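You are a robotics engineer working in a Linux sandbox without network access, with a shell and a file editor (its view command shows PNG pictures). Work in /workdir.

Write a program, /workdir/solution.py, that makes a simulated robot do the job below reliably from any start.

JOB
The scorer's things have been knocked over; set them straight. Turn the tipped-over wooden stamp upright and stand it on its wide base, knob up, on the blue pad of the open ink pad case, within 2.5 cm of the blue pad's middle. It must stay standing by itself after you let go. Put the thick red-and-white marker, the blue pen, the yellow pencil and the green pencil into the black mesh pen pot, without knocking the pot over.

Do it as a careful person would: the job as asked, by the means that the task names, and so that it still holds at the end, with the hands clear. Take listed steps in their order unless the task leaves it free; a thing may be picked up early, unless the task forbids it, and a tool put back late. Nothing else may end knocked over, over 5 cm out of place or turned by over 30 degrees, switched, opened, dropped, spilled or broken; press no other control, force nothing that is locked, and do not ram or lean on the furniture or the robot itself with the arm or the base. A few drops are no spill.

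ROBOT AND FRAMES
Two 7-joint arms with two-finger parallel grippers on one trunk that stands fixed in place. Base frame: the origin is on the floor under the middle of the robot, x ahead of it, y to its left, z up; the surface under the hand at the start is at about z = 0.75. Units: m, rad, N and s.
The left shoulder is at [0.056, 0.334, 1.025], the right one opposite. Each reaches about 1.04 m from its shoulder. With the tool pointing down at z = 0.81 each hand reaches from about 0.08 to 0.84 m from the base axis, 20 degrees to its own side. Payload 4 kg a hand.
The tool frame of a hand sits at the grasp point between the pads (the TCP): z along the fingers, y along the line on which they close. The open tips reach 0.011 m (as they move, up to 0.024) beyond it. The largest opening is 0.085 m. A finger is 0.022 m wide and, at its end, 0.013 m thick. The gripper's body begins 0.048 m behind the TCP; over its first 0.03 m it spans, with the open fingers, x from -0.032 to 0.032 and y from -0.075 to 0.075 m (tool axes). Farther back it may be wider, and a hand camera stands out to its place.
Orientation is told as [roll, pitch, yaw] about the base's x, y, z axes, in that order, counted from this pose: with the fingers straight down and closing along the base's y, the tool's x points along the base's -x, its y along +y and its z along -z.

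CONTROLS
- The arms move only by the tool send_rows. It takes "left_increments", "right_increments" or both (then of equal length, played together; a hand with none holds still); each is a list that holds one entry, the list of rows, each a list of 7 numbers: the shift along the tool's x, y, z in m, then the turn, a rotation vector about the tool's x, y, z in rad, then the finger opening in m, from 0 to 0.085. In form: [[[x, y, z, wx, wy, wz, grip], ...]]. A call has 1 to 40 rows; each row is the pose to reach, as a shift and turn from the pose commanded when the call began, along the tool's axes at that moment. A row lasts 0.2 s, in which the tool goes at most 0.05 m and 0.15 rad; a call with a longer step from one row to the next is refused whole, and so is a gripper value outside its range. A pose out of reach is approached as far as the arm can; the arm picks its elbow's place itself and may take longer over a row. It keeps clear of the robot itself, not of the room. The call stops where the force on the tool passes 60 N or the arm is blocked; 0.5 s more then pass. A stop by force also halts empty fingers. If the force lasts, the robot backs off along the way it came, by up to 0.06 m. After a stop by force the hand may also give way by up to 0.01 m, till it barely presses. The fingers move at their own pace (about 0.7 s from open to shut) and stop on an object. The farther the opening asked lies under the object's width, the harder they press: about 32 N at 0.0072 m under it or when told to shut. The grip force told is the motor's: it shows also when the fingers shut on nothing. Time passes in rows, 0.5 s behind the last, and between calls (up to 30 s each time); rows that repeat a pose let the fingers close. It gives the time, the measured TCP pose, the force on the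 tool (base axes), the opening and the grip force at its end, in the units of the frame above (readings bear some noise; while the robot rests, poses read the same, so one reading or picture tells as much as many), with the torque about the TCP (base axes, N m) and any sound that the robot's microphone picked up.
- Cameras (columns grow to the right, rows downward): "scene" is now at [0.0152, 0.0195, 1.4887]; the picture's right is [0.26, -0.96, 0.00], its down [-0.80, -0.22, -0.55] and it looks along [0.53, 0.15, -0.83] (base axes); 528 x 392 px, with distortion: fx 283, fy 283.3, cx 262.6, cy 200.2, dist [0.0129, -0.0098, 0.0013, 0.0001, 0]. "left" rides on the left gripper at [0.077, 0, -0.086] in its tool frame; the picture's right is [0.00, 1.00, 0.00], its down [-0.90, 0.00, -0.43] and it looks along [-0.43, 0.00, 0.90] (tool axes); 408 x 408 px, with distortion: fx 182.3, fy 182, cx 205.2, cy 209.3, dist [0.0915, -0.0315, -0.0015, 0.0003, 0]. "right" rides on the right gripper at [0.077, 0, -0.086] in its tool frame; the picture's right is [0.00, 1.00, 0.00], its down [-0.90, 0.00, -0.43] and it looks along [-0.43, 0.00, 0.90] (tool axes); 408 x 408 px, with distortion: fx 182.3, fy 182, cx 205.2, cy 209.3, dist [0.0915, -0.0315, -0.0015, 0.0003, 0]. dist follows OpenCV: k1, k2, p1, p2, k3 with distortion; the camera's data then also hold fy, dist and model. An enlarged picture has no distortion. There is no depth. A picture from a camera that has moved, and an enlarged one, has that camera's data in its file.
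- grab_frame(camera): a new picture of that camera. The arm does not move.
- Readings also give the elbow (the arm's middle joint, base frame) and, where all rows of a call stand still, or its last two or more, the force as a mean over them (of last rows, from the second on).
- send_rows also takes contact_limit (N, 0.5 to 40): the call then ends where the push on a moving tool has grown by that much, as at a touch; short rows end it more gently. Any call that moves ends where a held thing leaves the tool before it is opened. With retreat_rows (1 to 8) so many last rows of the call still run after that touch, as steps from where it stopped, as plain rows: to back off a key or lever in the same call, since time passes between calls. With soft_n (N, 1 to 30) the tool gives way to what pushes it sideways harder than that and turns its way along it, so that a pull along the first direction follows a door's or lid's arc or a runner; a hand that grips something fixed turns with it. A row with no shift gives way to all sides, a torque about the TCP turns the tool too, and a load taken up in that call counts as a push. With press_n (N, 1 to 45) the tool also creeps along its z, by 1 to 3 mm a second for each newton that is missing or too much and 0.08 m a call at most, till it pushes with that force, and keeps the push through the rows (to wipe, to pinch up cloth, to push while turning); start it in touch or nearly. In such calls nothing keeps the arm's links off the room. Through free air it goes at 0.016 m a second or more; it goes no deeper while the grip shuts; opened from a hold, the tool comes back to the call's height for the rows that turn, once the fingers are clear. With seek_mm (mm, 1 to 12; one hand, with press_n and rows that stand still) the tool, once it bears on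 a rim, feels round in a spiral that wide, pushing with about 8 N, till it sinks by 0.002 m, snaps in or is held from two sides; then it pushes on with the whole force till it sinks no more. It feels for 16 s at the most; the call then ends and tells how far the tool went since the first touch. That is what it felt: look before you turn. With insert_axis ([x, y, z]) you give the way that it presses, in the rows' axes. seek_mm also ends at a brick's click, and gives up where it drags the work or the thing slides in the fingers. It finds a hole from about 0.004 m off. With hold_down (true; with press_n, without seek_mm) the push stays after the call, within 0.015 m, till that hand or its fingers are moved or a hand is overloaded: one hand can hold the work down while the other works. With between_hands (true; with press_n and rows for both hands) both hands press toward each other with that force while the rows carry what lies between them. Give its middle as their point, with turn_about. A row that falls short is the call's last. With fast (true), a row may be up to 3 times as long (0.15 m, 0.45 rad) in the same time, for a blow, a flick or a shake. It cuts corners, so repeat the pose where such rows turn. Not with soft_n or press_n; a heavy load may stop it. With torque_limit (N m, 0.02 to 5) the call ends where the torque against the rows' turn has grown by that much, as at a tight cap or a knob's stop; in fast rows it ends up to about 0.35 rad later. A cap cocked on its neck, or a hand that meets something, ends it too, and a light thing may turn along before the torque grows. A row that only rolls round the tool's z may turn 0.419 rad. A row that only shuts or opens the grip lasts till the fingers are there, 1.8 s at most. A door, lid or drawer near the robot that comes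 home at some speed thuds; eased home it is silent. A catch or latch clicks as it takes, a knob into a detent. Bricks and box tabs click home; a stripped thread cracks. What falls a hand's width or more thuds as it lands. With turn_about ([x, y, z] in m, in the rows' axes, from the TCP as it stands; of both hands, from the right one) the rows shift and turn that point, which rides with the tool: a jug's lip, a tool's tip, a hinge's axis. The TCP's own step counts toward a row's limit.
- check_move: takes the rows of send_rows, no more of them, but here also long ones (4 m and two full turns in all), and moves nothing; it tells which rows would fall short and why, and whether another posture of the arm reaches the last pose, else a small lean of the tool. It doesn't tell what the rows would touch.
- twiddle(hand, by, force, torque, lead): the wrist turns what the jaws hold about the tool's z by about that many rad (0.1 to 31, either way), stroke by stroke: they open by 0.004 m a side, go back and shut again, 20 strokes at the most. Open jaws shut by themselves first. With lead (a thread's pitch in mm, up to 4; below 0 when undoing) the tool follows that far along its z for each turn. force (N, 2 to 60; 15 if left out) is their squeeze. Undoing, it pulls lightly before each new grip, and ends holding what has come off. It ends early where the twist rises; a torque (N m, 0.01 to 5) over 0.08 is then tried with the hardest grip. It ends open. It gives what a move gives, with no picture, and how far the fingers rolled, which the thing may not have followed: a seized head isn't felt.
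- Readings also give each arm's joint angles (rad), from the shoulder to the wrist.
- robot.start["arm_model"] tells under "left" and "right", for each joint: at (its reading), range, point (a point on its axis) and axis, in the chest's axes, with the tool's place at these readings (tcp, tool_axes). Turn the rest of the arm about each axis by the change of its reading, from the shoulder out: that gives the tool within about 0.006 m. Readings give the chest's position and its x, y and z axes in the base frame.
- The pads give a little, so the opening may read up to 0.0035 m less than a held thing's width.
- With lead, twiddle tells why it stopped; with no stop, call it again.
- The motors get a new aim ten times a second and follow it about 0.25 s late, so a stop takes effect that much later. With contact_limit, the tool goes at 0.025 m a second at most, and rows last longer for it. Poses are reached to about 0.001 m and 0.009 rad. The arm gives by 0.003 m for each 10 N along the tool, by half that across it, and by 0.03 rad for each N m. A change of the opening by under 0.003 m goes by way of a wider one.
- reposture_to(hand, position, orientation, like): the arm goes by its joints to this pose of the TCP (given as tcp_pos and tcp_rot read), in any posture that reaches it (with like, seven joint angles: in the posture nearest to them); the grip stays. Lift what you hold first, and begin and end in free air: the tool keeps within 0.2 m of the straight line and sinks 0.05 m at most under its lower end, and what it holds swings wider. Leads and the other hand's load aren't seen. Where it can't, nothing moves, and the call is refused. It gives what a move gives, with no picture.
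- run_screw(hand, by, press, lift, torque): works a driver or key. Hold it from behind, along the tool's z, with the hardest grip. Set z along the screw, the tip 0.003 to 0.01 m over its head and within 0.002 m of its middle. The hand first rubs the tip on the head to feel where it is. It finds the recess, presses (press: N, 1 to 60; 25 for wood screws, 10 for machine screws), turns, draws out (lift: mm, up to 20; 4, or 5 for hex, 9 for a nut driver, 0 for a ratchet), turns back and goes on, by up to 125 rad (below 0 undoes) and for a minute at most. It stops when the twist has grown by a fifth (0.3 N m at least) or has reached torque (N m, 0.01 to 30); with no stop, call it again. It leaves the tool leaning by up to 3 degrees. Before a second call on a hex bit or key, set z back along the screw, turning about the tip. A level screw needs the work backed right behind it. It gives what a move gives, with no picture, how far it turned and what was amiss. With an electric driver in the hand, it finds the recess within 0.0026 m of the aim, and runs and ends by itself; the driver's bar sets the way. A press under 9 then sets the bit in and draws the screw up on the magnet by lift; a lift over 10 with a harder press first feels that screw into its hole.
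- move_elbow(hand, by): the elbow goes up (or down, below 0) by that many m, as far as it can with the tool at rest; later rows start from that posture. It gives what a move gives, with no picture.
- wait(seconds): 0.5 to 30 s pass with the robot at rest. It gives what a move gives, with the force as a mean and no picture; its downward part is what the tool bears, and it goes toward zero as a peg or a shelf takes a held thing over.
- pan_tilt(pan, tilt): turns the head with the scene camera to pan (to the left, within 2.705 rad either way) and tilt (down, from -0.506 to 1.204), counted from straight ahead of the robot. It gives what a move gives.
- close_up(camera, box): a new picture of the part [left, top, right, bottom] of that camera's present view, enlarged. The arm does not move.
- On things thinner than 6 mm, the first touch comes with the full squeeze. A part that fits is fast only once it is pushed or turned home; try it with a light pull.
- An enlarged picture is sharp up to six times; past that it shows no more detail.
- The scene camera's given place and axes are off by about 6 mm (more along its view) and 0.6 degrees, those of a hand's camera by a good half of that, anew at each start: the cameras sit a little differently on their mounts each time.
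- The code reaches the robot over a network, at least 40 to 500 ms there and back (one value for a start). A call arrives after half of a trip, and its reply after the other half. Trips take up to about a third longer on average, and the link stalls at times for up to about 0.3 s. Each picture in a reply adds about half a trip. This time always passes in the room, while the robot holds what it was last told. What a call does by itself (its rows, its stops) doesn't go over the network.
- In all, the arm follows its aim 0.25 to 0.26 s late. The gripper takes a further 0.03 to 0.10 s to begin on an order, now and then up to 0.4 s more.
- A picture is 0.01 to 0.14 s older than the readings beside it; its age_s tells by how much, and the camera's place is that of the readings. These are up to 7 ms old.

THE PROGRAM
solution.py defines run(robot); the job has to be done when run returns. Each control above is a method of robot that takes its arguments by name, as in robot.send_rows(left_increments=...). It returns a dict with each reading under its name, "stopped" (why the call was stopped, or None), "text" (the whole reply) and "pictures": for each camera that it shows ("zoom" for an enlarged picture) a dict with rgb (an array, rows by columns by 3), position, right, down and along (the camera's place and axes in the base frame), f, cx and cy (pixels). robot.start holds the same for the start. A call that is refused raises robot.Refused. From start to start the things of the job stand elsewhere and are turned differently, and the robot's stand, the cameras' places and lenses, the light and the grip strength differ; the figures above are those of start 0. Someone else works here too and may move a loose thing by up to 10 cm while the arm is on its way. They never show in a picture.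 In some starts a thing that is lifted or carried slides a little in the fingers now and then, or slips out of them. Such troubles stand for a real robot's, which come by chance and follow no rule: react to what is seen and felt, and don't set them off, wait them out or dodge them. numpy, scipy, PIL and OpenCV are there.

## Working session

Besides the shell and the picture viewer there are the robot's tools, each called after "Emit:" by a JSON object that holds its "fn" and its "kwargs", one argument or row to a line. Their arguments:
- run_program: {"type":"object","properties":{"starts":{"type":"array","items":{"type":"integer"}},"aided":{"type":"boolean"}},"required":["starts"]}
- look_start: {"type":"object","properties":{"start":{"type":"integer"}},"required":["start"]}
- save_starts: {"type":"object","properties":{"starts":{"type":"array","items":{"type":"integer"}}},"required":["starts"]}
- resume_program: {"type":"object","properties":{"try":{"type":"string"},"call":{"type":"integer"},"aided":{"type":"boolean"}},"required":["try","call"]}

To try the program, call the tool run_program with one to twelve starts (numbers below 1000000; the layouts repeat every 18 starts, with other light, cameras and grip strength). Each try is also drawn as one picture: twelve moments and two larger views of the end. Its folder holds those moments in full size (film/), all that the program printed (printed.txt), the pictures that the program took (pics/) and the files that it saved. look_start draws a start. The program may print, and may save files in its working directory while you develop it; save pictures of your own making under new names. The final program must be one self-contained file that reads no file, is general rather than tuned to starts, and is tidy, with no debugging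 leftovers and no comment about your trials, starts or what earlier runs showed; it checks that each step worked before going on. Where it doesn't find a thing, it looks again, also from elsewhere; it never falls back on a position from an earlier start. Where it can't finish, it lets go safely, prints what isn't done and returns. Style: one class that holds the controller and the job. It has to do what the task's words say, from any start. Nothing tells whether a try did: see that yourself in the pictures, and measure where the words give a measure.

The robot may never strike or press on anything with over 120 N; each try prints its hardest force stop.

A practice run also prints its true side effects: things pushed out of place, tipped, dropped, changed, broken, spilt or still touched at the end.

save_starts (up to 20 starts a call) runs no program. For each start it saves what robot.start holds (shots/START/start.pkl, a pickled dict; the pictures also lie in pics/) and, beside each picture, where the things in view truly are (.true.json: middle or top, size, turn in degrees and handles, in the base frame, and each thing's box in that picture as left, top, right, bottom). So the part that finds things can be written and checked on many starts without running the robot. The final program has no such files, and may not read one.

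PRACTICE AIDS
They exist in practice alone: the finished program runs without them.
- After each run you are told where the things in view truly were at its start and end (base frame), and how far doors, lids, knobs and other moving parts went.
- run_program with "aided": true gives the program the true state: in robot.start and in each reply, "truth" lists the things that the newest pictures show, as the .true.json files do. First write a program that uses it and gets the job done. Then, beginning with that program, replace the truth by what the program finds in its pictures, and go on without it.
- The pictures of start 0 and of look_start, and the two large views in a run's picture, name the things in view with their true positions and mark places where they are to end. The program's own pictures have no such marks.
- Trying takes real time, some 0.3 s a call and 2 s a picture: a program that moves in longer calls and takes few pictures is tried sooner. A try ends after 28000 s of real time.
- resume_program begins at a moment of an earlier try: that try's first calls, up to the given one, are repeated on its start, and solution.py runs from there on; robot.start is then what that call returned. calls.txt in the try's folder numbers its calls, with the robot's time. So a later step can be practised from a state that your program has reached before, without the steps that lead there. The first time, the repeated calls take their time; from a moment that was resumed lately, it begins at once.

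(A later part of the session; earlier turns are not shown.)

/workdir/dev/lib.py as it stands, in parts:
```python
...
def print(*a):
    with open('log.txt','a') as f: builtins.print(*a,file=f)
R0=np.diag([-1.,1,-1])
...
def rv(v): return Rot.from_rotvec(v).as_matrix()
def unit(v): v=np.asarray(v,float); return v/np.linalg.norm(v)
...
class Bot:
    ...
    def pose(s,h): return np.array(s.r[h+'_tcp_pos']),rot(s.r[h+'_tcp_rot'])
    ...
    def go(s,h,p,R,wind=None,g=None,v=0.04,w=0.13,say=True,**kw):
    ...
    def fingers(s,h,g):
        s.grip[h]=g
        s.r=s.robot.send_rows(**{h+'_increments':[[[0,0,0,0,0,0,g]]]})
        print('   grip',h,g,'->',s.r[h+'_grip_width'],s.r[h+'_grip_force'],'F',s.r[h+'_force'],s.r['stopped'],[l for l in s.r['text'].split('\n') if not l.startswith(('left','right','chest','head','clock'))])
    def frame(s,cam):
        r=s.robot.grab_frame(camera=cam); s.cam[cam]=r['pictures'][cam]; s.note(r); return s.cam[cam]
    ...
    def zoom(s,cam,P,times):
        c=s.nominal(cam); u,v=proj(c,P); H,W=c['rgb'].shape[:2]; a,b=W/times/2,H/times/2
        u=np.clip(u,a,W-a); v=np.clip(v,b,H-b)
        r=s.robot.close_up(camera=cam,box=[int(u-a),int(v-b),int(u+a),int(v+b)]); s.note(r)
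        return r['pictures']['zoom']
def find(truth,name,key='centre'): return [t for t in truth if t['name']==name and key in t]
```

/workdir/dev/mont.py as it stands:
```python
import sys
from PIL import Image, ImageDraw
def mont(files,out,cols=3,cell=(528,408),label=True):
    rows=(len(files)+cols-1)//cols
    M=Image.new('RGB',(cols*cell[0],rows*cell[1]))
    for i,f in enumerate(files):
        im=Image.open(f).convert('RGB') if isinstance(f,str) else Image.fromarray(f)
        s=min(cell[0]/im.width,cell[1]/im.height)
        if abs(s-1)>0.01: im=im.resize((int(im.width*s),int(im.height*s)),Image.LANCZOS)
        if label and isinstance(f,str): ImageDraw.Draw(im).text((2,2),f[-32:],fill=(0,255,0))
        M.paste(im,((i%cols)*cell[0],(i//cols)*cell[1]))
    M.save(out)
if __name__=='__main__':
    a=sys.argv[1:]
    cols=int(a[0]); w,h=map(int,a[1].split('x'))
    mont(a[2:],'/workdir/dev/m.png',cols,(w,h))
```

Emit:
{"fn": "run_program", "kwargs": {
  "starts": [9,10,11,12,13,14,15,16,17],
  "aided": true
}}

```text
start 9: the program ran to its end; ended at 11 s after 14 calls; force stops 0; side effects: none; picture: runs/004_start9/film.png
truly, at the start (base frame, m): rubber stamp middle [0.6, 0.11, 0.766], turned 20.0 degrees; ink pad top [0.519, -0.048, 0.764], turned -161.0 degrees; marker pen middle [0.572, 0.521, 0.759], turned 142.0 degrees; pen pot middle [0.472, -0.344, 0.799], turned 86.0 degrees; pen middle [0.634, 0.356, 0.755], turned 175.0 degrees; pencil middle [0.661, -0.348, 0.754], turned 92.0 degrees; pencil middle [0.581, -0.363, 0.754], turned 119.0 degrees; ink pad middle [0.531, -0.082, 0.758], turned -161.0 degrees; dial middle [0.585, 0.201, 0.798], turned to 0.0 degrees (shut 0.0, open 355.0); kitchen timer middle [0.585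, 0.201, 0.767], turned -91.0 degrees
truly, at the end (base frame, m): rubber stamp middle [0.6, 0.11, 0.766], turned 20.0 degrees; ink pad top [0.519, -0.048, 0.764], turned -161.0 degrees; marker pen middle [0.572, 0.521, 0.759], turned 142.0 degrees; pen pot middle [0.472, -0.344, 0.799], turned 86.0 degrees; pen middle [0.634, 0.356, 0.755], turned 175.0 degrees; pencil middle [0.661, -0.348, 0.754], turned 92.0 degrees; pencil middle [0.581, -0.363, 0.754], turned 119.0 degrees; ink pad middle [0.531, -0.082, 0.758], turned -161.0 degrees; disc middle [0.755, -0.44, 0.757], turned -70.0 degrees; level dial middle [0.797, -0.34, 0.788], turned to 0.0 degrees (shut 0.0, open 70.0); dial middle [0.585, 0.201, 0.798], turned to 0.0 degrees (shut 0.0, open 355.0); save key middle [0.799, -0.296, 0.781], slid to -0.0 (shut 0.0, open 0.002); new key middle [0.799, -0.262, 0.781], slid to -0.0 (shut 0.0, open 0.002); key box middle [0.795, -0.27, 0.765], turned -90.0 degrees; hint key middle [0.799, -0.228, 0.781], slid to -0.0 (shut 0.0, open 0.002); kitchen timer middle [0.585, 0.201, 0.767], turned -91.0 degrees
truly, parts that move: dial turns from 0 (shut) to 355 (open) degrees: 0 at the start, 0 to 0 on the way, 0 at the end; level dial turns from 0 (shut) to 70 (open) degrees: 0 at the start, 0 to 0 on the way, 0 at the end; save key slides from 0 (shut) to 2 (open) mm: -0 at the start, -0 to -0 on the way, -0 at the end; new key slides from 0 (shut) to 2 (open) mm: -0 at the start, -0 to -0 on the way, -0 at the end; hint key slides from 0 (shut) to 2 (open) mm: -0 at the start, -0 to -0 on the way, -0 at the end

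start 10: the program ran to its end; ended at 12 s after 14 calls; force stops 0; side effects: none; picture: runs/004_start10/film.png
truly, at the start (base frame, m): rubber stamp middle [0.55, 0.11, 0.766], turned 20.0 degrees; ink pad top [0.417, -0.169, 0.764], turned -17.0 degrees; marker pen middle [0.609, 0.22, 0.759], turned 100.0 degrees; pen pot middle [0.406, -0.28, 0.799], turned -88.0 degrees; pen middle [0.471, 0.438, 0.755], turned -47.0 degrees; pencil middle [0.625, -0.264, 0.754], turned 85.0 degrees; pencil middle [0.475, -0.365, 0.754], turned 176.0 degrees; ink pad middle [0.427, -0.134, 0.758], turned -17.0 degrees; dial middle [0.535, 0.201, 0.798], turned to 0.0 degrees (shut 0.0, open 355.0); camera shutter middle [0.773, 0.091, 1.225], slid to 0.022 (shut 0.0, open 0.022); read key middle [0.749, -0.194, 0.782], slid to -0.0 (shut 0.0, open 0.002); hint key middle [0.749, -0.228, 0.781], slid to -0.0 (shut 0.0, open 0.002); kitchen timer middle [0.535, 0.201, 0.767], turned -91.0 degrees; new key middle [0.749, -0.262, 0.781], slid to -0.0 (shut 0.0, open 0.002); save key middle [0.749, -0.296, 0.781], slid to -0.0 (shut 0.0, open 0.002); key box middle [0.745, -0.27, 0.765], turned -90.0 degrees
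truly, at the end (base frame, m): rubber stamp middle [0.55, 0.11, 0.766], turned 20.0 degrees; ink pad top [0.417, -0.169, 0.764], turned -17.0 degrees; marker pen middle [0.609, 0.22, 0.759], turned 100.0 degrees; pen pot middle [0.406, -0.28, 0.799], turned -88.0 degrees; pen middle [0.471, 0.438, 0.755], turned -47.0 degrees; pencil middle [0.625, -0.264, 0.754], turned 85.0 degrees; pencil middle [0.475, -0.365, 0.754], turned 176.0 degrees; ink pad middle [0.427, -0.134, 0.758], turned -17.0 degrees; dial middle [0.535, 0.201, 0.798], turned to 0.0 degrees (shut 0.0, open 355.0); kitchen timer middle [0.535, 0.201, 0.767], turned -91.0 degrees; level dial middle [0.747, -0.34, 0.788], turned to 0.0 degrees (shut 0.0, open 70.0); save key middle [0.749, -0.296, 0.781], slid to -0.0 (shut 0.0, open 0.002); new key middle [0.749, -0.262, 0.781], slid to -0.0 (shut 0.0, open 0.002); hint key middle [0.749, -0.228, 0.781], slid to -0.0 (shut 0.0, open 0.002); key box middle [0.745, -0.27, 0.765], turned -90.0 degrees; read key middle [0.749, -0.194, 0.782], slid to -0.0 (shut 0.0, open 0.002)
truly, parts that move: dial turns from 0 (shut) to 355 (open) degrees: 0 at the start, 0 to 0 on the way, 0 at the end; camera shutter slides from 0 (shut) to 22 (open) mm: 22 at the start, 22 to 22 on the way, 22 at the end; read key slides from 0 (shut) to 2 (open) mm: -0 at the start, -0 to -0 on the way, -0 at the end; hint key slides from 0 (shut) to 2 (open) mm: -0 at the start, -0 to -0 on the way, -0 at the end; new key slides from 0 (shut) to 2 (open) mm: -0 at the start, -0 to -0 on the way, -0 at the end; save key slides from 0 (shut) to 2 (open) mm: -0 at the start, -0 to -0 on the way, -0 at the end; level dial turns from 0 (shut) to 70 (open) degrees: 0 at the start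, 0 to 0 on the way, 0 at the end

start 11: the program ran to its end; ended at 18 s after 14 calls; force stops 0; side effects: none; picture: runs/004_start11/film.png
truly, at the start (base frame, m): rubber stamp middle [0.586, 0.151, 0.789], turned 14.0 degrees; ink pad top [0.624, 0.018, 0.764], turned 5.0 degrees; marker pen middle [0.468, 0.432, 0.759], turned -5.0 degrees; pen pot middle [0.653, -0.216, 0.799], turned -131.0 degrees; pen middle [0.65, 0.51, 0.755], turned 148.0 degrees; pencil middle [0.657, -0.42, 0.754], turned 81.0 degrees; pencil middle [0.577, -0.372, 0.754], turned -58.0 degrees; dial middle [0.585, 0.2, 0.798], turned to 0.0 degrees (shut 0.0, open 355.0); kitchen timer middle [0.585, 0.2, 0.767], turned -90.0 degrees; camera shutter middle [0.823, 0.091, 1.225], slid to 0.022 (shut 0.0, open 0.022); ink pad middle [0.621, 0.054, 0.758], turned 5.0 degrees
truly, at the end (base frame, m): rubber stamp middle [0.586, 0.151, 0.789], turned 14.0 degrees; ink pad top [0.624, 0.018, 0.764], turned 5.0 degrees; marker pen middle [0.468, 0.432, 0.759], turned -5.0 degrees; pen pot middle [0.653, -0.216, 0.799], turned -131.0 degrees; pen middle [0.65, 0.51, 0.755], turned 148.0 degrees; pencil middle [0.657, -0.42, 0.754], turned 81.0 degrees; pencil middle [0.577, -0.372, 0.754], turned -58.0 degrees; hint key middle [0.799, -0.228, 0.781], slid to -0.0 (shut 0.0, open 0.002); read key middle [0.799, -0.194, 0.782], slid to -0.0 (shut 0.0, open 0.002); new key middle [0.799, -0.262, 0.781], slid to -0.0 (shut 0.0, open 0.002); save key middle [0.799, -0.296, 0.781], slid to -0.0 (shut 0.0, open 0.002); key box middle [0.795, -0.27, 0.765], turned -90.0 degrees; level dial middle [0.797, -0.34, 0.788], turned to 0.0 degrees (shut 0.0, open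 70.0); camera lead middle [0.959, -0.176, 1.079]; disc middle [0.755, -0.44, 0.757], turned -70.0 degrees; ink pad middle [0.621, 0.054, 0.758], turned 5.0 degrees
truly, parts that move: dial turns from 0 (shut) to 355 (open) degrees: 0 at the start, 0 to 0 on the way, 0 at the end; camera shutter slides from 0 (shut) to 22 (open) mm: 22 at the start, 22 to 22 on the way, 22 at the end; hint key slides from 0 (shut) to 2 (open) mm: -0 at the start, -0 to -0 on the way, -0 at the end; read key slides from 0 (shut) to 2 (open) mm: -0 at the start, -0 to -0 on the way, -0 at the end; new key slides from 0 (shut) to 2 (open) mm: -0 at the start, -0 to -0 on the way, -0 at the end; save key slides from 0 (shut) to 2 (open) mm: -0 at the start, -0 to -0 on the way, -0 at the end; level dial turns from 0 (shut) to 70 (open) degrees: 0 at the start, 0 to 0 on the way, 0 at the end

start 12: the program ran to its end; ended at 11 s after 14 calls; force stops 0; side effects: none; picture: runs/004_start12/film.png
truly, at the start (base frame, m): rubber stamp middle [0.586, 0.177, 0.766], turned 11.0 degrees; ink pad top [0.541, 0.079, 0.764], turned -108.0 degrees; marker pen middle [0.598, 0.617, 0.759], turned -2.0 degrees; pen pot middle [0.531, -0.174, 0.799], turned 35.0 degrees; pen middle [0.481, 0.315, 0.755], turned 109.0 degrees; pencil middle [0.654, -0.306, 0.754], turned -18.0 degrees; pencil middle [0.505, -0.35, 0.754], turned -90.0 degrees; dial middle [0.585, 0.25, 0.798], turned to 0.0 degrees (shut 0.0, open 355.0); kitchen timer middle [0.585, 0.25, 0.767], turned -90.0 degrees; ink pad middle [0.575, 0.068, 0.758], turned -108.0 degrees; camera shutter middle [0.823, 0.141, 1.225], slid to 0.022 (shut 0.0, open 0.022); top brick middle [0.775, 0.164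, 0.787], turned -92.0 degrees
truly, at the end (base frame, m): rubber stamp middle [0.586, 0.177, 0.766], turned 11.0 degrees; ink pad top [0.541, 0.079, 0.764], turned -108.0 degrees; marker pen middle [0.598, 0.617, 0.759], turned -2.0 degrees; pen pot middle [0.531, -0.174, 0.799], turned 35.0 degrees; pen middle [0.481, 0.315, 0.755], turned 109.0 degrees; pencil middle [0.654, -0.306, 0.754], turned -18.0 degrees; pencil middle [0.505, -0.35, 0.754], turned -90.0 degrees; hint key middle [0.799, -0.178, 0.781], slid to -0.0 (shut 0.0, open 0.002); read key middle [0.799, -0.144, 0.782], slid to -0.0 (shut 0.0, open 0.002); new key middle [0.799, -0.212, 0.781], slid to -0.0 (shut 0.0, open 0.002); ink pad middle [0.575, 0.068, 0.758], turned -108.0 degrees; save key middle [0.799, -0.246, 0.781], slid to -0.0 (shut 0.0, open 0.002); key box middle [0.795, -0.22, 0.765], turned -90.0 degrees; level dial middle [0.797, -0.29, 0.788], turned to 0.0 degrees (shut 0.0, open 70.0); dial middle [0.585, 0.25, 0.798], turned to 0.0 degrees (shut 0.0, open 355.0); kitchen timer middle [0.585, 0.25, 0.767], turned -90.0 degrees
truly, parts that move: dial turns from 0 (shut) to 355 (open) degrees: 0 at the start, 0 to 0 on the way, 0 at the end; camera shutter slides from 0 (shut) to 22 (open) mm: 22 at the start, 22 to 22 on the way, 22 at the end; hint key slides from 0 (shut) to 2 (open) mm: -0 at the start, -0 to -0 on the way, -0 at the end; read key slides from 0 (shut) to 2 (open) mm: -0 at the start, -0 to -0 on the way, -0 at the end; new key slides from 0 (shut) to 2 (open) mm: -0 at the start, -0 to -0 on the way, -0 at the end; save key slides from 0 (shut) to 2 (open) mm: -0 at the start, -0 to -0 on the way, -0 at the end; level dial turns from 0 (shut) to 70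 (open) degrees: 0 at the start, 0 to 0 on the way, 0 at the end

start 13: the program ran to its end; ended at 14 s after 14 calls; force stops 0; side effects: none; picture: runs/004_start13/film.png
truly, at the start (base frame, m): rubber stamp middle [0.6, 0.16, 0.766], turned 20.0 degrees; ink pad top [0.496, 0.012, 0.764], turned -174.0 degrees; marker pen middle [0.446, 0.483, 0.759], turned 106.0 degrees; pen pot middle [0.579, -0.358, 0.799], turned -119.0 degrees; pen middle [0.502, 0.256, 0.755], turned -113.0 degrees; pencil middle [0.666, -0.194, 0.754], turned 91.0 degrees; pencil middle [0.434, -0.366, 0.754], turned -86.0 degrees; dial middle [0.585, 0.251, 0.798], turned to 0.0 degrees (shut 0.0, open 355.0); kitchen timer middle [0.585, 0.251, 0.767], turned -91.0 degrees; ink pad middle [0.5, -0.024, 0.758], turned -174.0 degrees
truly, at the end (base frame, m): rubber stamp middle [0.6, 0.16, 0.766], turned 20.0 degrees; ink pad top [0.496, 0.012, 0.764], turned -174.0 degrees; marker pen middle [0.446, 0.483, 0.759], turned 106.0 degrees; pen pot middle [0.579, -0.358, 0.799], turned -119.0 degrees; pen middle [0.502, 0.256, 0.755], turned -113.0 degrees; pencil middle [0.666, -0.194, 0.754], turned 91.0 degrees; pencil middle [0.434, -0.366, 0.754], turned -86.0 degrees; disc middle [0.755, -0.39, 0.757], turned -70.0 degrees; level dial middle [0.797, -0.29, 0.788], turned to 0.0 degrees (shut 0.0, open 70.0); save key middle [0.799, -0.246, 0.781], slid to -0.0 (shut 0.0, open 0.002); new key middle [0.799, -0.212, 0.781], slid to -0.0 (shut 0.0, open 0.002); key box middle [0.795, -0.22, 0.765], turned -90.0 degrees; piece tray middle [0.825, -0.435, 0.761], turned -90.0 degrees; hint key middle [0.799, -0.178, 0.781], slid to -0.0 (shut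 0.0, open 0.002); dial middle [0.585, 0.251, 0.798], turned to 0.0 degrees (shut 0.0, open 355.0); kitchen timer middle [0.585, 0.251, 0.767], turned -91.0 degrees
truly, parts that move: dial turns from 0 (shut) to 355 (open) degrees: 0 at the start, 0 to 0 on the way, 0 at the end; level dial turns from 0 (shut) to 70 (open) degrees: 0 at the start, 0 to 0 on the way, 0 at the end; save key slides from 0 (shut) to 2 (open) mm: -0 at the start, -0 to -0 on the way, -0 at the end; new key slides from 0 (shut) to 2 (open) mm: -0 at the start, -0 to -0 on the way, -0 at the end; hint key slides from 0 (shut) to 2 (open) mm: -0 at the start, -0 to -0 on the way, -0 at the end; read key slides from 0 (shut) to 2 (open) mm: -0 at the start, -0 to -0 on the way, -0 at the end

start 14: the program ran to its end; ended at 13 s after 14 calls; force stops 0; side effects: none; picture: runs/004_start14/film.png
truly, at the start (base frame, m): rubber stamp middle [0.599, 0.22, 0.766], turned 29.0 degrees; ink pad top [0.559, 0.073, 0.764], turned -8.0 degrees; marker pen middle [0.484, 0.489, 0.759], turned 14.0 degrees; pen pot middle [0.688, -0.183, 0.799], turned 154.0 degrees; pen middle [0.461, 0.609, 0.755], turned 100.0 degrees; pencil middle [0.55, -0.137, 0.754], turned 105.0 degrees; pencil middle [0.554, -0.289, 0.754], turned 163.0 degrees; dial middle [0.585, 0.301, 0.798], turned to 0.0 degrees (shut 0.0, open 355.0); kitchen timer middle [0.585, 0.301, 0.767], turned -89.0 degrees; camera shutter middle [0.823, 0.191, 1.225], slid to 0.022 (shut 0.0, open 0.022)
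truly, at the end (base frame, m): rubber stamp middle [0.599, 0.22, 0.766], turned 29.0 degrees; ink pad top [0.559, 0.073, 0.764], turned -8.0 degrees; marker pen middle [0.484, 0.489, 0.759], turned 14.0 degrees; pen pot middle [0.688, -0.183, 0.799], turned 154.0 degrees; pen middle [0.461, 0.609, 0.755], turned 100.0 degrees; pencil middle [0.55, -0.137, 0.754], turned 105.0 degrees; pencil middle [0.554, -0.289, 0.754], turned 163.0 degrees; level dial middle [0.797, -0.24, 0.788], turned to 0.0 degrees (shut 0.0, open 70.0); save key middle [0.799, -0.196, 0.781], slid to -0.0 (shut 0.0, open 0.002); new key middle [0.799, -0.162, 0.781], slid to -0.0 (shut 0.0, open 0.002); hint key middle [0.799, -0.128, 0.781], slid to -0.0 (shut 0.0, open 0.002); key box middle [0.795, -0.17, 0.765], turned -90.0 degrees; read key middle [0.799, -0.094, 0.782], slid to -0.0 (shut 0.0, open 0.002); disc middle [0.755, -0.34, 0.757], turned -70.0 degrees; camera lead middle [0.959, -0.076, 1.079]; dial middle [0.585, 0.301, 0.798], turned to 0.0 degrees (shut 0.0, open 355.0)
truly, parts that move: dial turns from 0 (shut) to 355 (open) degrees: 0 at the start, 0 to 0 on the way, 0 at the end; camera shutter slides from 0 (shut) to 22 (open) mm: 22 at the start, 22 to 22 on the way, 22 at the end; level dial turns from 0 (shut) to 70 (open) degrees: 0 at the start, 0 to 0 on the way, 0 at the end; new key slides from 0 (shut) to 2 (open) mm: -0 at the start, -0 to -0 on the way, -0 at the end; hint key slides from 0 (shut) to 2 (open) mm: -0 at the start, -0 to -0 on the way, -0 at the end; read key slides from 0 (shut) to 2 (open) mm: -0 at the start, -0 to -0 on the way, -0 at the end; save key slides from 0 (shut) to 2 (open) mm: -0 at the start, -0 to -0 on the way, -0 at the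 end

start 15: the program ran to its end; ended at 12 s after 14 calls; force stops 0; side effects: none; picture: runs/004_start15/film.png
truly, at the start (base frame, m): rubber stamp middle [0.601, 0.155, 0.769], turned 53.0 degrees; ink pad top [0.595, 0.063, 0.765], turned -37.0 degrees; marker pen middle [0.599, 0.473, 0.759], turned -66.0 degrees; pen pot middle [0.652, -0.224, 0.799], turned 7.0 degrees; pen middle [0.538, 0.66, 0.755], turned -153.0 degrees; pencil middle [0.61, -0.322, 0.754], turned 5.0 degrees; pencil middle [0.439, -0.109, 0.754], turned 87.0 degrees; dial middle [0.585, 0.25, 0.798], turned to -0.0 degrees (shut 0.0, open 355.0); kitchen timer middle [0.585, 0.25, 0.767], turned -90.0 degrees
truly, at the end (base frame, m): rubber stamp middle [0.601, 0.155, 0.769], turned 53.0 degrees; ink pad top [0.595, 0.063, 0.765], turned -37.0 degrees; marker pen middle [0.599, 0.473, 0.759], turned -66.0 degrees; pen pot middle [0.652, -0.224, 0.799], turned 7.0 degrees; pen middle [0.538, 0.66, 0.755], turned -153.0 degrees; pencil middle [0.61, -0.322, 0.754], turned 5.0 degrees; pencil middle [0.439, -0.109, 0.754], turned 87.0 degrees; new key middle [0.799, -0.212, 0.781], slid to -0.0 (shut 0.0, open 0.002); save key middle [0.799, -0.246, 0.781], slid to -0.0 (shut 0.0, open 0.002); level dial middle [0.797, -0.29, 0.788], turned to 0.0 degrees (shut 0.0, open 70.0); hint key middle [0.799, -0.178, 0.781], slid to -0.0 (shut 0.0, open 0.002); key box middle [0.795, -0.22, 0.765], turned -90.0 degrees; read key middle [0.799, -0.144, 0.782], slid to -0.0 (shut 0.0, open 0.002); disc middle [0.755, -0.39, 0.757], turned -70.0 degrees; camera lead middle [0.959, -0.126, 1.079]; dial middle [0.585, 0.25, 0.798], turned to -0.0 degrees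 (shut 0.0, open 355.0)
truly, parts that move: dial turns from 0 (shut) to 355 (open) degrees: -0 at the start, -0 to -0 on the way, -0 at the end; new key slides from 0 (shut) to 2 (open) mm: -0 at the start, -0 to -0 on the way, -0 at the end; save key slides from 0 (shut) to 2 (open) mm: -0 at the start, -0 to -0 on the way, -0 at the end; level dial turns from 0 (shut) to 70 (open) degrees: 0 at the start, 0 to 0 on the way, 0 at the end; hint key slides from 0 (shut) to 2 (open) mm: -0 at the start, -0 to -0 on the way, -0 at the end; read key slides from 0 (shut) to 2 (open) mm: -0 at the start, -0 to -0 on the way, -0 at the end

start 16: the program ran to its end; ended at 12 s after 14 calls; force stops 0; side effects: none; picture: runs/004_start16/film.png
truly, at the start (base frame, m): rubber stamp middle [0.65, 0.16, 0.766], turned 20.0 degrees; ink pad top [0.599, 0.006, 0.764], turned 161.0 degrees; marker pen middle [0.691, 0.608, 0.759], turned -36.0 degrees; pen pot middle [0.677, -0.182, 0.799], turned 172.0 degrees; pen middle [0.525, 0.585, 0.755], turned -93.0 degrees; pencil middle [0.623, -0.349, 0.754], turned -71.0 degrees; pencil middle [0.519, -0.311, 0.754], turned -50.0 degrees; dial middle [0.635, 0.251, 0.798], turned to 0.0 degrees (shut 0.0, open 355.0); kitchen timer middle [0.635, 0.251, 0.767], turned -91.0 degrees; ink pad middle [0.587, -0.028, 0.758], turned 161.0 degrees
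truly, at the end (base frame, m): rubber stamp middle [0.65, 0.16, 0.766], turned 20.0 degrees; ink pad top [0.599, 0.006, 0.764], turned 161.0 degrees; marker pen middle [0.691, 0.608, 0.759], turned -36.0 degrees; pen pot middle [0.677, -0.182, 0.799], turned 172.0 degrees; pen middle [0.525, 0.585, 0.755], turned -93.0 degrees; pencil middle [0.623, -0.349, 0.754], turned -71.0 degrees; pencil middle [0.519, -0.311, 0.754], turned -50.0 degrees; hint key middle [0.849, -0.178, 0.781], slid to -0.0 (shut 0.0, open 0.002); new key middle [0.849, -0.212, 0.781], slid to -0.0 (shut 0.0, open 0.002); read key middle [0.849, -0.144, 0.782], slid to -0.0 (shut 0.0, open 0.002); save key middle [0.849, -0.246, 0.781], slid to -0.0 (shut 0.0, open 0.002); key box middle [0.845, -0.22, 0.765], turned -90.0 degrees; level dial middle [0.847, -0.29, 0.788], turned to 0.0 degrees (shut 0.0, open 70.0); ink pad middle [0.587, -0.028, 0.758], turned 161.0 degrees; camera lead middle [1.009, -0.126, 1.079]; disc middle [0.805, -0.39, 0.757], turned -70.0 degrees
truly, parts that move: dial turns from 0 (shut) to 355 (open) degrees: 0 at the start, 0 to 0 on the way, 0 at the end; hint key slides from 0 (shut) to 2 (open) mm: -0 at the start, -0 to -0 on the way, -0 at the end; new key slides from 0 (shut) to 2 (open) mm: -0 at the start, -0 to -0 on the way, -0 at the end; read key slides from 0 (shut) to 2 (open) mm: -0 at the start, -0 to -0 on the way, -0 at the end; save key slides from 0 (shut) to 2 (open) mm: -0 at the start, -0 to -0 on the way, -0 at the end; level dial turns from 0 (shut) to 70 (open) degrees: 0 at the start, 0 to 0 on the way, 0 at the end

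start 17: the program ran to its end; ended at 16 s after 14 calls; force stops 0; side effects: none; picture: runs/004_start17/film.png
truly, at the start (base frame, m): rubber stamp middle [0.621, 0.119, 0.766], turned 55.0 degrees; ink pad top [0.545, 0.058, 0.764], turned 73.0 degrees; marker pen middle [0.456, 0.337, 0.759], turned 109.0 degrees; pen pot middle [0.516, -0.214, 0.799], turned -134.0 degrees; pen middle [0.528, 0.592, 0.755], turned 44.0 degrees; pencil middle [0.61, -0.418, 0.754], turned 74.0 degrees; pencil middle [0.457, -0.385, 0.754], turned 118.0 degrees; dial middle [0.585, 0.2, 0.798], turned to -0.0 degrees (shut 0.0, open 355.0); kitchen timer middle [0.585, 0.2, 0.767], turned -90.0 degrees; ink pad middle [0.51, 0.069, 0.758], turned 73.0 degrees
truly, at the end (base frame, m): rubber stamp middle [0.621, 0.119, 0.766], turned 55.0 degrees; ink pad top [0.545, 0.058, 0.764], turned 73.0 degrees; marker pen middle [0.456, 0.337, 0.759], turned 109.0 degrees; pen pot middle [0.516, -0.214, 0.799], turned -134.0 degrees; pen middle [0.528, 0.592, 0.755], turned 44.0 degrees; pencil middle [0.61, -0.418, 0.754], turned 74.0 degrees; pencil middle [0.457, -0.385, 0.754], turned 118.0 degrees; hint key middle [0.799, -0.228, 0.781], slid to -0.0 (shut 0.0, open 0.002); read key middle [0.799, -0.194, 0.782], slid to -0.0 (shut 0.0, open 0.002); new key middle [0.799, -0.262, 0.781], slid to -0.0 (shut 0.0, open 0.002); save key middle [0.799, -0.296, 0.781], slid to -0.0 (shut 0.0, open 0.002); key box middle [0.795, -0.27, 0.765], turned -90.0 degrees; ink pad middle [0.51, 0.069, 0.758], turned 73.0 degrees; level dial middle [0.797, -0.34, 0.788], turned to 0.0 degrees (shut 0.0, open 70.0); dial middle [0.585, 0.2, 0.798], turned to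 -0.0 degrees (shut 0.0, open 355.0); disc middle [0.755, -0.44, 0.757], turned -70.0 degrees
truly, parts that move: dial turns from 0 (shut) to 355 (open) degrees: -0 at the start, -0 to -0 on the way, -0 at the end; hint key slides from 0 (shut) to 2 (open) mm: -0 at the start, -0 to -0 on the way, -0 at the end; read key slides from 0 (shut) to 2 (open) mm: -0 at the start, -0 to -0 on the way, -0 at the end; new key slides from 0 (shut) to 2 (open) mm: -0 at the start, -0 to -0 on the way, -0 at the end; save key slides from 0 (shut) to 2 (open) mm: -0 at the start, -0 to -0 on the way, -0 at the end; level dial turns from 0 (shut) to 70 (open) degrees: 0 at the start, 0 to 0 on the way, 0 at the end
```

```bash
cd /workdir; mkdir -p data; for i in 0 1 2 3 4 5 6 7 8; do cp runs/003_start$i/data.pkl data/a$i.pkl; done; for i in 9 10 11 12 13 14 15 16 17; do cp runs/004_start$i/data.pkl data/a$i.pkl; done
python3 - <<'E'
import sys; sys.path.insert(0,'dev')
import pickle, numpy as np
from mont import mont
ims=[pickle.load(open(f'data/a{i}.pkl','rb'))['stamp']['rgb'][70:340,70:340] for i in range(18)]
mont(ims,'dev/m.png',6,(270,270))
E
```

```text
(no output)
```

View /workdir/dev/m.png

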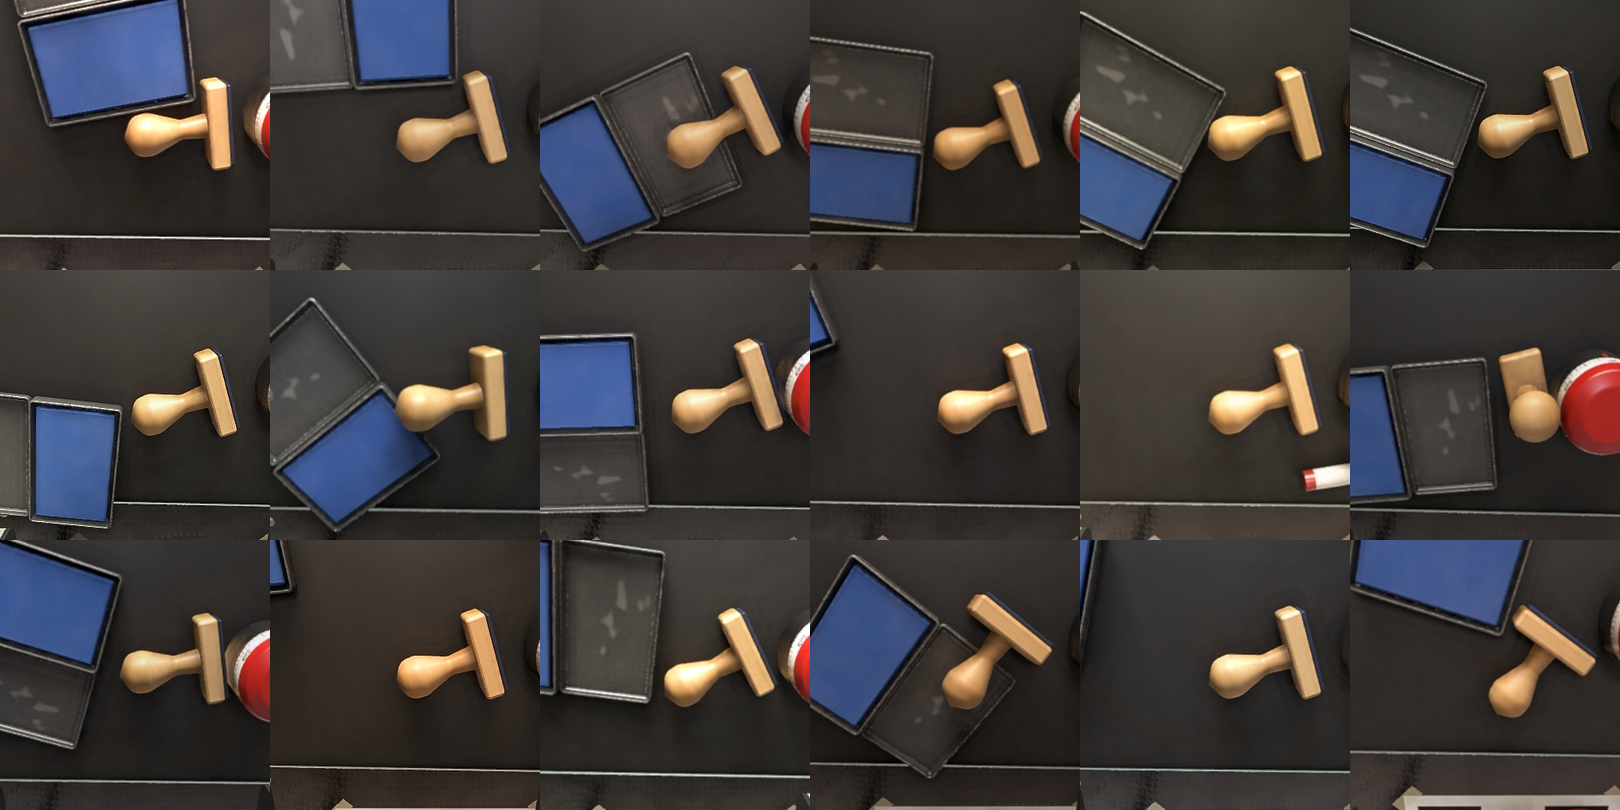

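```bash
cd /workdir; cat >> dev/lib.py <<'E'
def tip(w): return 0.011+np.sqrt(0.0575**2-(0.037-(0.085-w)/2)**2)-0.044
def hd(a): return np.array([np.cos(a),np.sin(a),0])
def pickR(u,a,side):
    """u: axis to top end; a lean toward u; side=+1 camera on top-end side"""
    z=-(np.cos(a)*Z+np.sin(a)*u); x=side*unit(u-(u@z)*z); return np.c_[x,np.cross(z,x),z]
def upR(h,a,side):
    """h: horizontal pointing direction"""
    z=np.cos(a)*h-np.sin(a)*Z; x=side*unit(Z-z[2]*z); return np.c_[x,np.cross(z,x),z]
E
cat > solution.py <<'E'
import sys; sys.path.insert(0,'/workdir/dev')
from lib import *
rad=np.radians
def run(robot):
    b=Bot(robot); T=robot.start['truth']
    def tr(name,near=None,key='centre',cam='scene'):
        b.frame(cam); L=find(b.last_truth,name,key)
        if near is not None: L.sort(key=lambda t:np.linalg.norm(np.array(t[key])-near))
        if L: print('   truth',{k:v for k,v in L[0].items() if k not in('size','box')})
        return L[0] if L else None
    b.go('right',[0.35,-0.5,1.1],rv(Z*rad(-90))@R0)
    st=find(T,'rubber stamp')[0]; pad=find(T,'ink pad','top')[0]; pot=np.array(find(T,'pen pot')[0]['centre'])
    k=np.array(st['handles'][0]); u=unit(k-st['centre']); a=rad(15)
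    R=pickR(u,a,1); p=k-R[:,2]*0.012
    b.go('left',p-0.1*R[:,2],R,g=0.05); b.zoom('left',k,1.5); b.zoom('scene',p-0.15*R[:,2],3)
    b.go('left',p,R,v=0.02); b.go('left',p,R)
    b.fingers('left',0.0); b.frame('left')
    b.go('left',p+[0,0,0.1],R,v=0.02); tr('rubber stamp')
    R2=upR(hd(rad(pad['yaw']+90)),a,1); p2=np.array(pad['top'])+[0,0,0.061]-R2[:,2]*0.012
    b.go('left',p2+[0,0,0.06],R2,v=0.03); tr('rubber stamp'); b.frame('left'); b.zoom('scene',p2+[0,0,0.06],4)
    b.go('left',p2+[0,0,0.01],R2,v=0.02); b.go('left',p2-[0,0,0.01],R2,v=0.003,contact_limit=3); tr('rubber stamp')
    b.fingers('left',0.06); tr('rubber stamp')
    q,_=b.pose('left'); b.go('left',q-R2[:,2]*0.04+[0,0,0.02],R2); b.go('left',q-R2[:,2]*0.06+[0,0,0.15],R2); tr('rubber stamp')
    for name,hand,L,r,a,side,head in (('marker pen','left',0.135,0.009,rad(15),1,-70),('pen','left',0.142,0.005,rad(30),-1,-90)):
        t=find(T,name)[0]; c=np.array(t['centre']); u=hd(rad(t['yaw']))
        if (u[0]>0)!=(side>0): u=-u
        R=pickR(u,a,side); g=c+u*(0.10-L/2); 
        d=tip(2*r)-(r-0.001-0.011*np.sin(a))/np.cos(a); p=g-R[:,2]*d
        print(name,'d',d)
        b.go(hand,p-0.1*R[:,2],R,g=0.035); b.zoom(hand,c,1.5)
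        b.go(hand,p-0.006*R[:,2],R,v=0.02); b.go(hand,p,R,v=0.003)
        b.fingers(hand,0.0); b.frame(hand)
        b.go(hand,p+[0,0,0.2],R,v=0.03); tr(name)
        R2=upR(hd(rad(head)),a,side); p2=np.array([pot[0],pot[1],0.87+0.10])-R2[:,2]*d
        b.go(hand,p2+[0,0,0.02],R2,v=0.03); b.go(hand,p2,R2);tr(name); b.frame(hand); b.zoom('scene',p2-[0,0,0.05],3)
        b.go(hand,p2-[0,0,0.09],R2,v=0.01,contact_limit=3); tr(name);b.zoom('scene',p2-[0,0,0.1],4)
        b.fingers(hand,0.035); tr(name)
        q,_=b.pose(hand); b.go(hand,q-R2[:,2]*0.04+[0,0,0.02],R2); b.go(hand,q-R2[:,2]*0.06+[0,0,0.15],R2); tr(name); b.zoom('scene',pot,5)
E
```

```text
(no output)
```

Emit:
{"fn": "run_program", "kwargs": {
  "starts": [9],
  "aided": true
}}

```text
start 9: the program ran to its end; ended at 78 s after 68 calls; force stops 0; side effects: none; picture: runs/005_start9/film.png
truly, at the start (base frame, m): rubber stamp middle [0.6, 0.11, 0.766], turned 20.0 degrees; ink pad top [0.519, -0.048, 0.764], turned -161.0 degrees; marker pen middle [0.572, 0.521, 0.759], turned 142.0 degrees; pen pot middle [0.472, -0.344, 0.799], turned 86.0 degrees; pen middle [0.634, 0.356, 0.755], turned 175.0 degrees; pencil middle [0.661, -0.348, 0.754], turned 92.0 degrees; pencil middle [0.581, -0.363, 0.754], turned 119.0 degrees; ink pad middle [0.531, -0.082, 0.758], turned -161.0 degrees; dial middle [0.585, 0.201, 0.798], turned to 0.0 degrees (shut 0.0, open 355.0); kitchen timer middle [0.585, 0.201, 0.767], turned -91.0 degrees
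truly, at the end (base frame, m): rubber stamp middle [0.538, 0.075, 0.766], turned 19.0 degrees; ink pad top [0.519, -0.048, 0.764], turned -161.0 degrees; marker pen middle [0.466, -0.362, 0.821], turned 71.0 degrees; pen pot middle [0.472, -0.344, 0.799], turned 86.0 degrees; pen middle [0.462, -0.344, 0.813], turned -134.0 degrees; pencil middle [0.661, -0.348, 0.754], turned 92.0 degrees; pencil middle [0.581, -0.363, 0.754], turned 119.0 degrees; ink pad middle [0.531, -0.082, 0.758], turned -161.0 degrees; level dial middle [0.797, -0.34, 0.788], turned to 0.0 degrees (shut 0.0, open 70.0); save key middle [0.799, -0.296, 0.781], slid to -0.0 (shut 0.0, open 0.002); key box middle [0.795, -0.27, 0.765], turned -90.0 degrees
truly, parts that move: dial turns from 0 (shut) to 355 (open) degrees: 0 at the start, 0 to 0 on the way, 0 at the end; read key slides from 0 (shut) to 2 (open) mm: -0 at the start, -0 to -0 on the way, -0 at the end; hint key slides from 0 (shut) to 2 (open) mm: -0 at the start, -0 to -0 on the way, -0 at the end; new key slides from 0 (shut) to 2 (open) mm: -0 at the start, -0 to -0 on the way, -0 at the end; level dial turns from 0 (shut) to 70 (open) degrees: 0 at the start, 0 to 0 on the way, 0 at the end; save key slides from 0 (shut) to 2 (open) mm: -0 at the start, -0 to -0 on the way, -0 at the end
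```

```bash
cd /workdir; sed -e 's/err mm/e/; s/ elb \[[^]]*\]//' runs/005_start9/log.txt | cut -c1-260; ls runs/005_start9/pics/*.png | xargs -n1 basename | tr '\n' ' '
```

```text
   3.2 right at [ 0.35   -0.4999  1.0993] e [ 0.   0.1 -0.7] deg 0.5 q [-0.719, 0.065, -0.192, 1.623, 0.005, 1.457, 2.098] F [-0.6, -0.3, -0.6] w 0.0851 0.1 []
   7.0 left at [0.6192 0.0623 0.875 ] e [0.9 0.4 0.8] deg 0.3 q [0.524, 1.079, -0.016, 0.653, 0.182, 1.62, 0.661] F [1.3, -0.2, 0.3] w 0.0503 0.0 []
   9.1 left at [0.6085 0.0853 0.7763] e [-0.6 -0.8 -1.3] deg 0.3 q [0.494, 1.107, -0.021, 0.916, 0.19, 1.321, 0.637] F [0.4, 0.3, 0.2] w 0.0503 0.1 []
   9.9 left at [0.6094 0.0867 0.7779] e [0.3 0.6 0.3] deg 0.3 q [0.49, 1.105, -0.023, 0.918, 0.19, 1.323, 0.639] F [0.0, 0.1, -0.3] w 0.0503 0.0 []
   grip left 0.0 -> 0.0 24.9 F [0.3, -0.4, 0.0] None []
  13.1 left at [0.6089 0.0836 0.8786] e [-0.2 -2.5  1. ] deg 0.1 q [0.497, 1.005, -0.026, 0.799, 0.19, 1.541, 0.668] F [0.1, 0.0, -0.4] w 0.0 25.2 []
   truth {'name': 'rubber stamp', 'centre': [0.538, 0.075, 0.766], 'yaw': 19.0, 'tilt': 89, 'foot_top_z': [0.749, 0.782], 'handles': [[0.545, 0.055, 0.766]]}
  16.5 left at [ 0.5164 -0.0354  0.8884] e [1.2 1.6 0.3] deg 0.3 q [-0.536, 1.546, -1.295, 2.089, 0.031, -0.316, 1.576] F [-0.3, -0.2, -0.2] w 0.0 25.2 []
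   truth {'name': 'rubber stamp', 'centre': [0.538, 0.075, 0.766], 'yaw': 19.0, 'tilt': 89, 'foot_top_z': [0.749, 0.782], 'handles': [[0.545, 0.055, 0.766]]}
  18.2 left at [ 0.5149 -0.0376  0.8376] e [-0.3 -0.6 -0.5] deg 0.3 q [-0.538, 1.686, -1.244, 2.053, 0.134, -0.314, 1.611] F [-0.6, 0.7, -0.1] w 0.0 25.5 []
  20.2 left at [ 0.5157 -0.0361  0.8179] e [ 0.5  0.9 -0.2] deg 0.3 q [-0.546, 1.737, -1.229, 2.032, 0.155, -0.3, 1.646] F [0.1, 0.8, 0.2] w 0.0 24.9 []
   truth {'name': 'rubber stamp', 'centre': [0.538, 0.075, 0.766], 'yaw': 19.0, 'tilt': 89, 'foot_top_z': [0.749, 0.782], 'handles': [[0.545, 0.055, 0.766]]}
   grip left 0.06 -> 0.0605 0.0 F [0.3, 0.5, -0.1] None []
   truth {'name': 'rubber stamp', 'centre': [0.538, 0.075, 0.766], 'yaw': 19.0, 'tilt': 89, 'foot_top_z': [0.749, 0.782], 'handles': [[0.545, 0.055, 0.766]]}
  22.9 left at [0.5024 0.     0.8479] e [-0.7 -0.4 -0.5] deg 0.7 q [-0.639, 1.648, -1.23, 2.135, 0.134, -0.302, 1.618] F [1.0, 0.7, 0.3] w 0.0605 0.2 []
  24.3 left at [0.4976 0.0178 0.9845] e [ 0.8 -0.9  1. ] deg 0.1 q [-0.712, 1.299, -1.419, 2.183, -0.084, -0.185, 1.461] F [0.2, 0.2, 0.4] w 0.0605 0.1 []
   truth {'name': 'rubber stamp', 'centre': [0.538, 0.075, 0.766], 'yaw': 19.0, 'tilt': 89, 'foot_top_z': [0.749, 0.782], 'handles': [[0.545, 0.055, 0.766]]}
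marker pen d 0.01905861108258866
  27.7 left at [0.62   0.4814 0.8719] e [-1.9 -0.6 -2.1] deg 0.5 q [-0.279, 0.944, -0.278, 0.988, 0.401, 1.438, 0.667] F [0.0, -0.1, -0.5] w 0.0349 0.1 []
  29.4 left at [0.6037 0.4982 0.7838] e [1.  1.2 0.6] deg 0.4 q [-0.307, 1.023, -0.248, 1.126, 0.426, 1.232, 0.632] F [-0.7, 0.3, -0.1] w 0.0349 0.0 []
  30.6 left at [0.6035 0.4984 0.7775] e [2.  0.4 0.1] deg 0.5 q [-0.304, 1.023, -0.241, 1.148, 0.435, 1.201, 0.616] F [0.7, 0.5, 0.8] w 0.0349 0.0 []
   grip left 0.0 -> 0.0168 30.5 F [-0.7, 0.5, 0.0] None []
  34.1 left at [0.6008 0.4985 0.9767] e [-0.7  0.5 -0.7] deg 0.1 q [-0.309, 0.826, -0.286, 0.888, 0.387, 1.642, 0.747] F [0.3, 0.2, -0.6] w 0.0168 30.5 []
   truth {'name': 'marker pen', 'centre': [0.571, 0.523, 0.958], 'yaw': 142.0, 'tilt': 4, 'foot_top_z': [0.948, 0.968]}
  41.2 left at [ 0.4668 -0.3285  0.998 ] e [ 1.1 -1.8  3.1] deg 0.2 q [0.33, 1.054, -1.005, 1.693, -0.082, -0.538, 0.92] F [-0.3, -0.6, 0.2] w 0.0168 31.1 []
  42.3 left at [ 0.4661 -0.3254  0.9746] e [ 0.4  1.3 -0.3] deg 0.4 q [0.323, 1.11, -1.007, 1.71, -0.026, -0.579, 0.911] F [-1.2, 0.6, -0.5] w 0.0168 30.6 []
   truth {'name': 'marker pen', 'centre': [0.474, -0.342, 0.936], 'yaw': -101.0, 'tilt': 90, 'foot_top_z': [0.868, 1.004]}
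  46.9 left at [ 0.4662 -0.3262  0.8847] e [ 0.5  0.5 -0.2] deg 0.2 q [0.333, 1.314, -0.988, 1.695, 0.115, -0.677, 0.941] F [0.7, 0.1, 0.4] w 0.0168 30.7 []
   truth {'name': 'marker pen', 'centre': [0.474, -0.343, 0.846], 'yaw': 105.0, 'tilt': 90, 'foot_top_z': [0.779, 0.914]}
   grip left 0.035 -> 0.0348 0.0 F [0.3, -0.4, -0.1] None []
   truth {'name': 'marker pen', 'centre': [0.474, -0.342, 0.821], 'yaw': -76.0, 'tilt': 90, 'foot_top_z': [0.754, 0.889]}
  49.6 left at [ 0.4531 -0.2895  0.9152] e [ 0.   0.4 -0.4] deg 0.3 q [0.265, 1.223, -1.0, 1.838, 0.087, -0.719, 0.927] F [0.5, 0.6, 0.0] w 0.0348 0.1 []
  51.0 left at [ 0.4464 -0.2725  1.0511] e [-0.1 -0.8  0.4] deg 0.2 q [0.199, 0.89, -1.073, 1.857, -0.12, -0.522, 0.871] F [-0.1, -0.4, 0.5] w 0.0348 0.0 []
   truth {'name': 'marker pen', 'centre': [0.474, -0.342, 0.821], 'yaw': -76.0, 'tilt': 90, 'foot_top_z': [0.754, 0.889]}
pen d 0.02622987685342908
  55.5 left at [0.5451 0.3625 0.8606] e [ 2.9 -1.5 -3.7] deg 0.4 q [-0.358, 0.471, -0.276, 2.182, -0.405, -0.007, 0.639] F [-0.1, -0.6, -0.1] w 0.0348 0.1 []
  57.2 left at [0.5877 0.3611 0.7831] e [-1.4  1.2  0.2] deg 0.2 q [-0.342, 0.73, -0.307, 2.091, -0.435, -0.185, 0.695] F [1.1, 0.7, 0.5] w 0.0348 0.0 []
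  58.4 left at [0.5925 0.3603 0.7785] e [0.5 0.6 0.8] deg 0.2 q [-0.333, 0.745, -0.302, 2.077, -0.435, -0.188, 0.695] F [-0.4, -0.6, 0.4] w 0.0348 0.0 []
   grip left 0.0 -> 0.0093 30.6 F [-0.1, 0.1, 0.3] None []
  61.8 left at [0.5933 0.3584 0.9792] e [ 1.3 -1.3  1.5] deg 0.2 q [0.03, 0.297, 0.185, 1.888, -0.37, 0.471, 0.506] F [0.8, 0.5, -0.1] w 0.0093 31.2 []
   truth {'name': 'pen', 'centre': [0.636, 0.355, 0.956], 'yaw': 173.0, 'tilt': 5, 'foot_top_z': [0.95, 0.962]}
  68.1 left at [ 0.4679 -0.3198  0.9991] e [-4.1  1.5 -4. ] deg 0.2 q [0.679, 0.785, -0.129, 1.363, -1.332, 0.634, -1.299] F [-0.8, 0.7, -0.6] w 0.0093 31.1 []
  69.1 left at [ 0.4713 -0.3218  0.9837] e [-0.7 -0.5  0.6] deg 0.2 q [0.686, 0.81, -0.117, 1.367, -1.372, 0.628, -1.255] F [-1.0, -0.6, -0.3] w 0.0093 30.1 []
   truth {'name': 'pen', 'centre': [0.471, -0.345, 0.941], 'yaw': -164.0, 'tilt': 90, 'foot_top_z': [0.87, 1.012]}
  73.7 left at [ 0.4729 -0.3201  0.8937] e [0.9 1.2 0.6] deg 0.2 q [0.632, 0.958, -0.209, 1.41, -1.564, 0.565, -0.935] F [0.1, -0.4, -0.5] w 0.0093 30.8 []
   truth {'name': 'pen', 'centre': [0.473, -0.343, 0.852], 'yaw': -163.0, 'tilt': 90, 'foot_top_z': [0.78, 0.923]}
   grip left 0.035 -> 0.0353 0.1 F [0.2, -1.1, 0.6] None []
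   truth {'name': 'pen', 'centre': [0.462, -0.344, 0.813], 'yaw': -134.0, 'tilt': 75, 'foot_top_z': [0.75, 0.875]}
  76.2 left at [ 0.4729 -0.2852  0.9332] e [ 0.2  0.2 -0.4] deg 0.5 q [0.586, 0.853, -0.195, 1.487, -1.494, 0.611, -1.0] F [-0.4, 1.1, -1.1] w 0.0353 0.1 []
  77.7 left at [ 0.4718 -0.2682  1.0744] e [-0.9 -0.2  0.8] deg 0.1 q [0.62, 0.627, -0.093, 1.403, -1.22, 0.747, -1.442] F [0.2, -0.6, -0.2] w 0.0353 0.1 []
   truth {'name': 'pen', 'centre': [0.462, -0.344, 0.813], 'yaw': -134.0, 'tilt': 75, 'foot_top_z': [0.75, 0.875]}
000_left.png 000_right.png 000_scene.png 004_zoom.png 005_zoom.png 009_left.png 012_scene.png 014_scene.png 015_left.png 016_zoom.png 019_scene.png 021_scene.png 024_scene.png 026_zoom.png 031_left.png 033_scene.png 038_scene.png 039_left.png 040_zoom.png 042_scene.png 043_zoom.png 045_scene.png 048_scene.png 049_zoom.png 051_zoom.png 056_left.png 058_scene.png 063_scene.png 064_left.png 065_zoom.png 067_scene.png 068_zoom.png 070_scene.png 073_scene.png 074_zoom.png 
```

```bash
cd /workdir; python3 dev/mont.py 4 400x330 runs/005_start9/pics/{004_zoom,005_zoom,009_left,016_zoom,031_left,039_left,040_zoom,043_zoom,056_left,064_left,065_zoom,074_zoom}.png
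```

```text
(no output)
```

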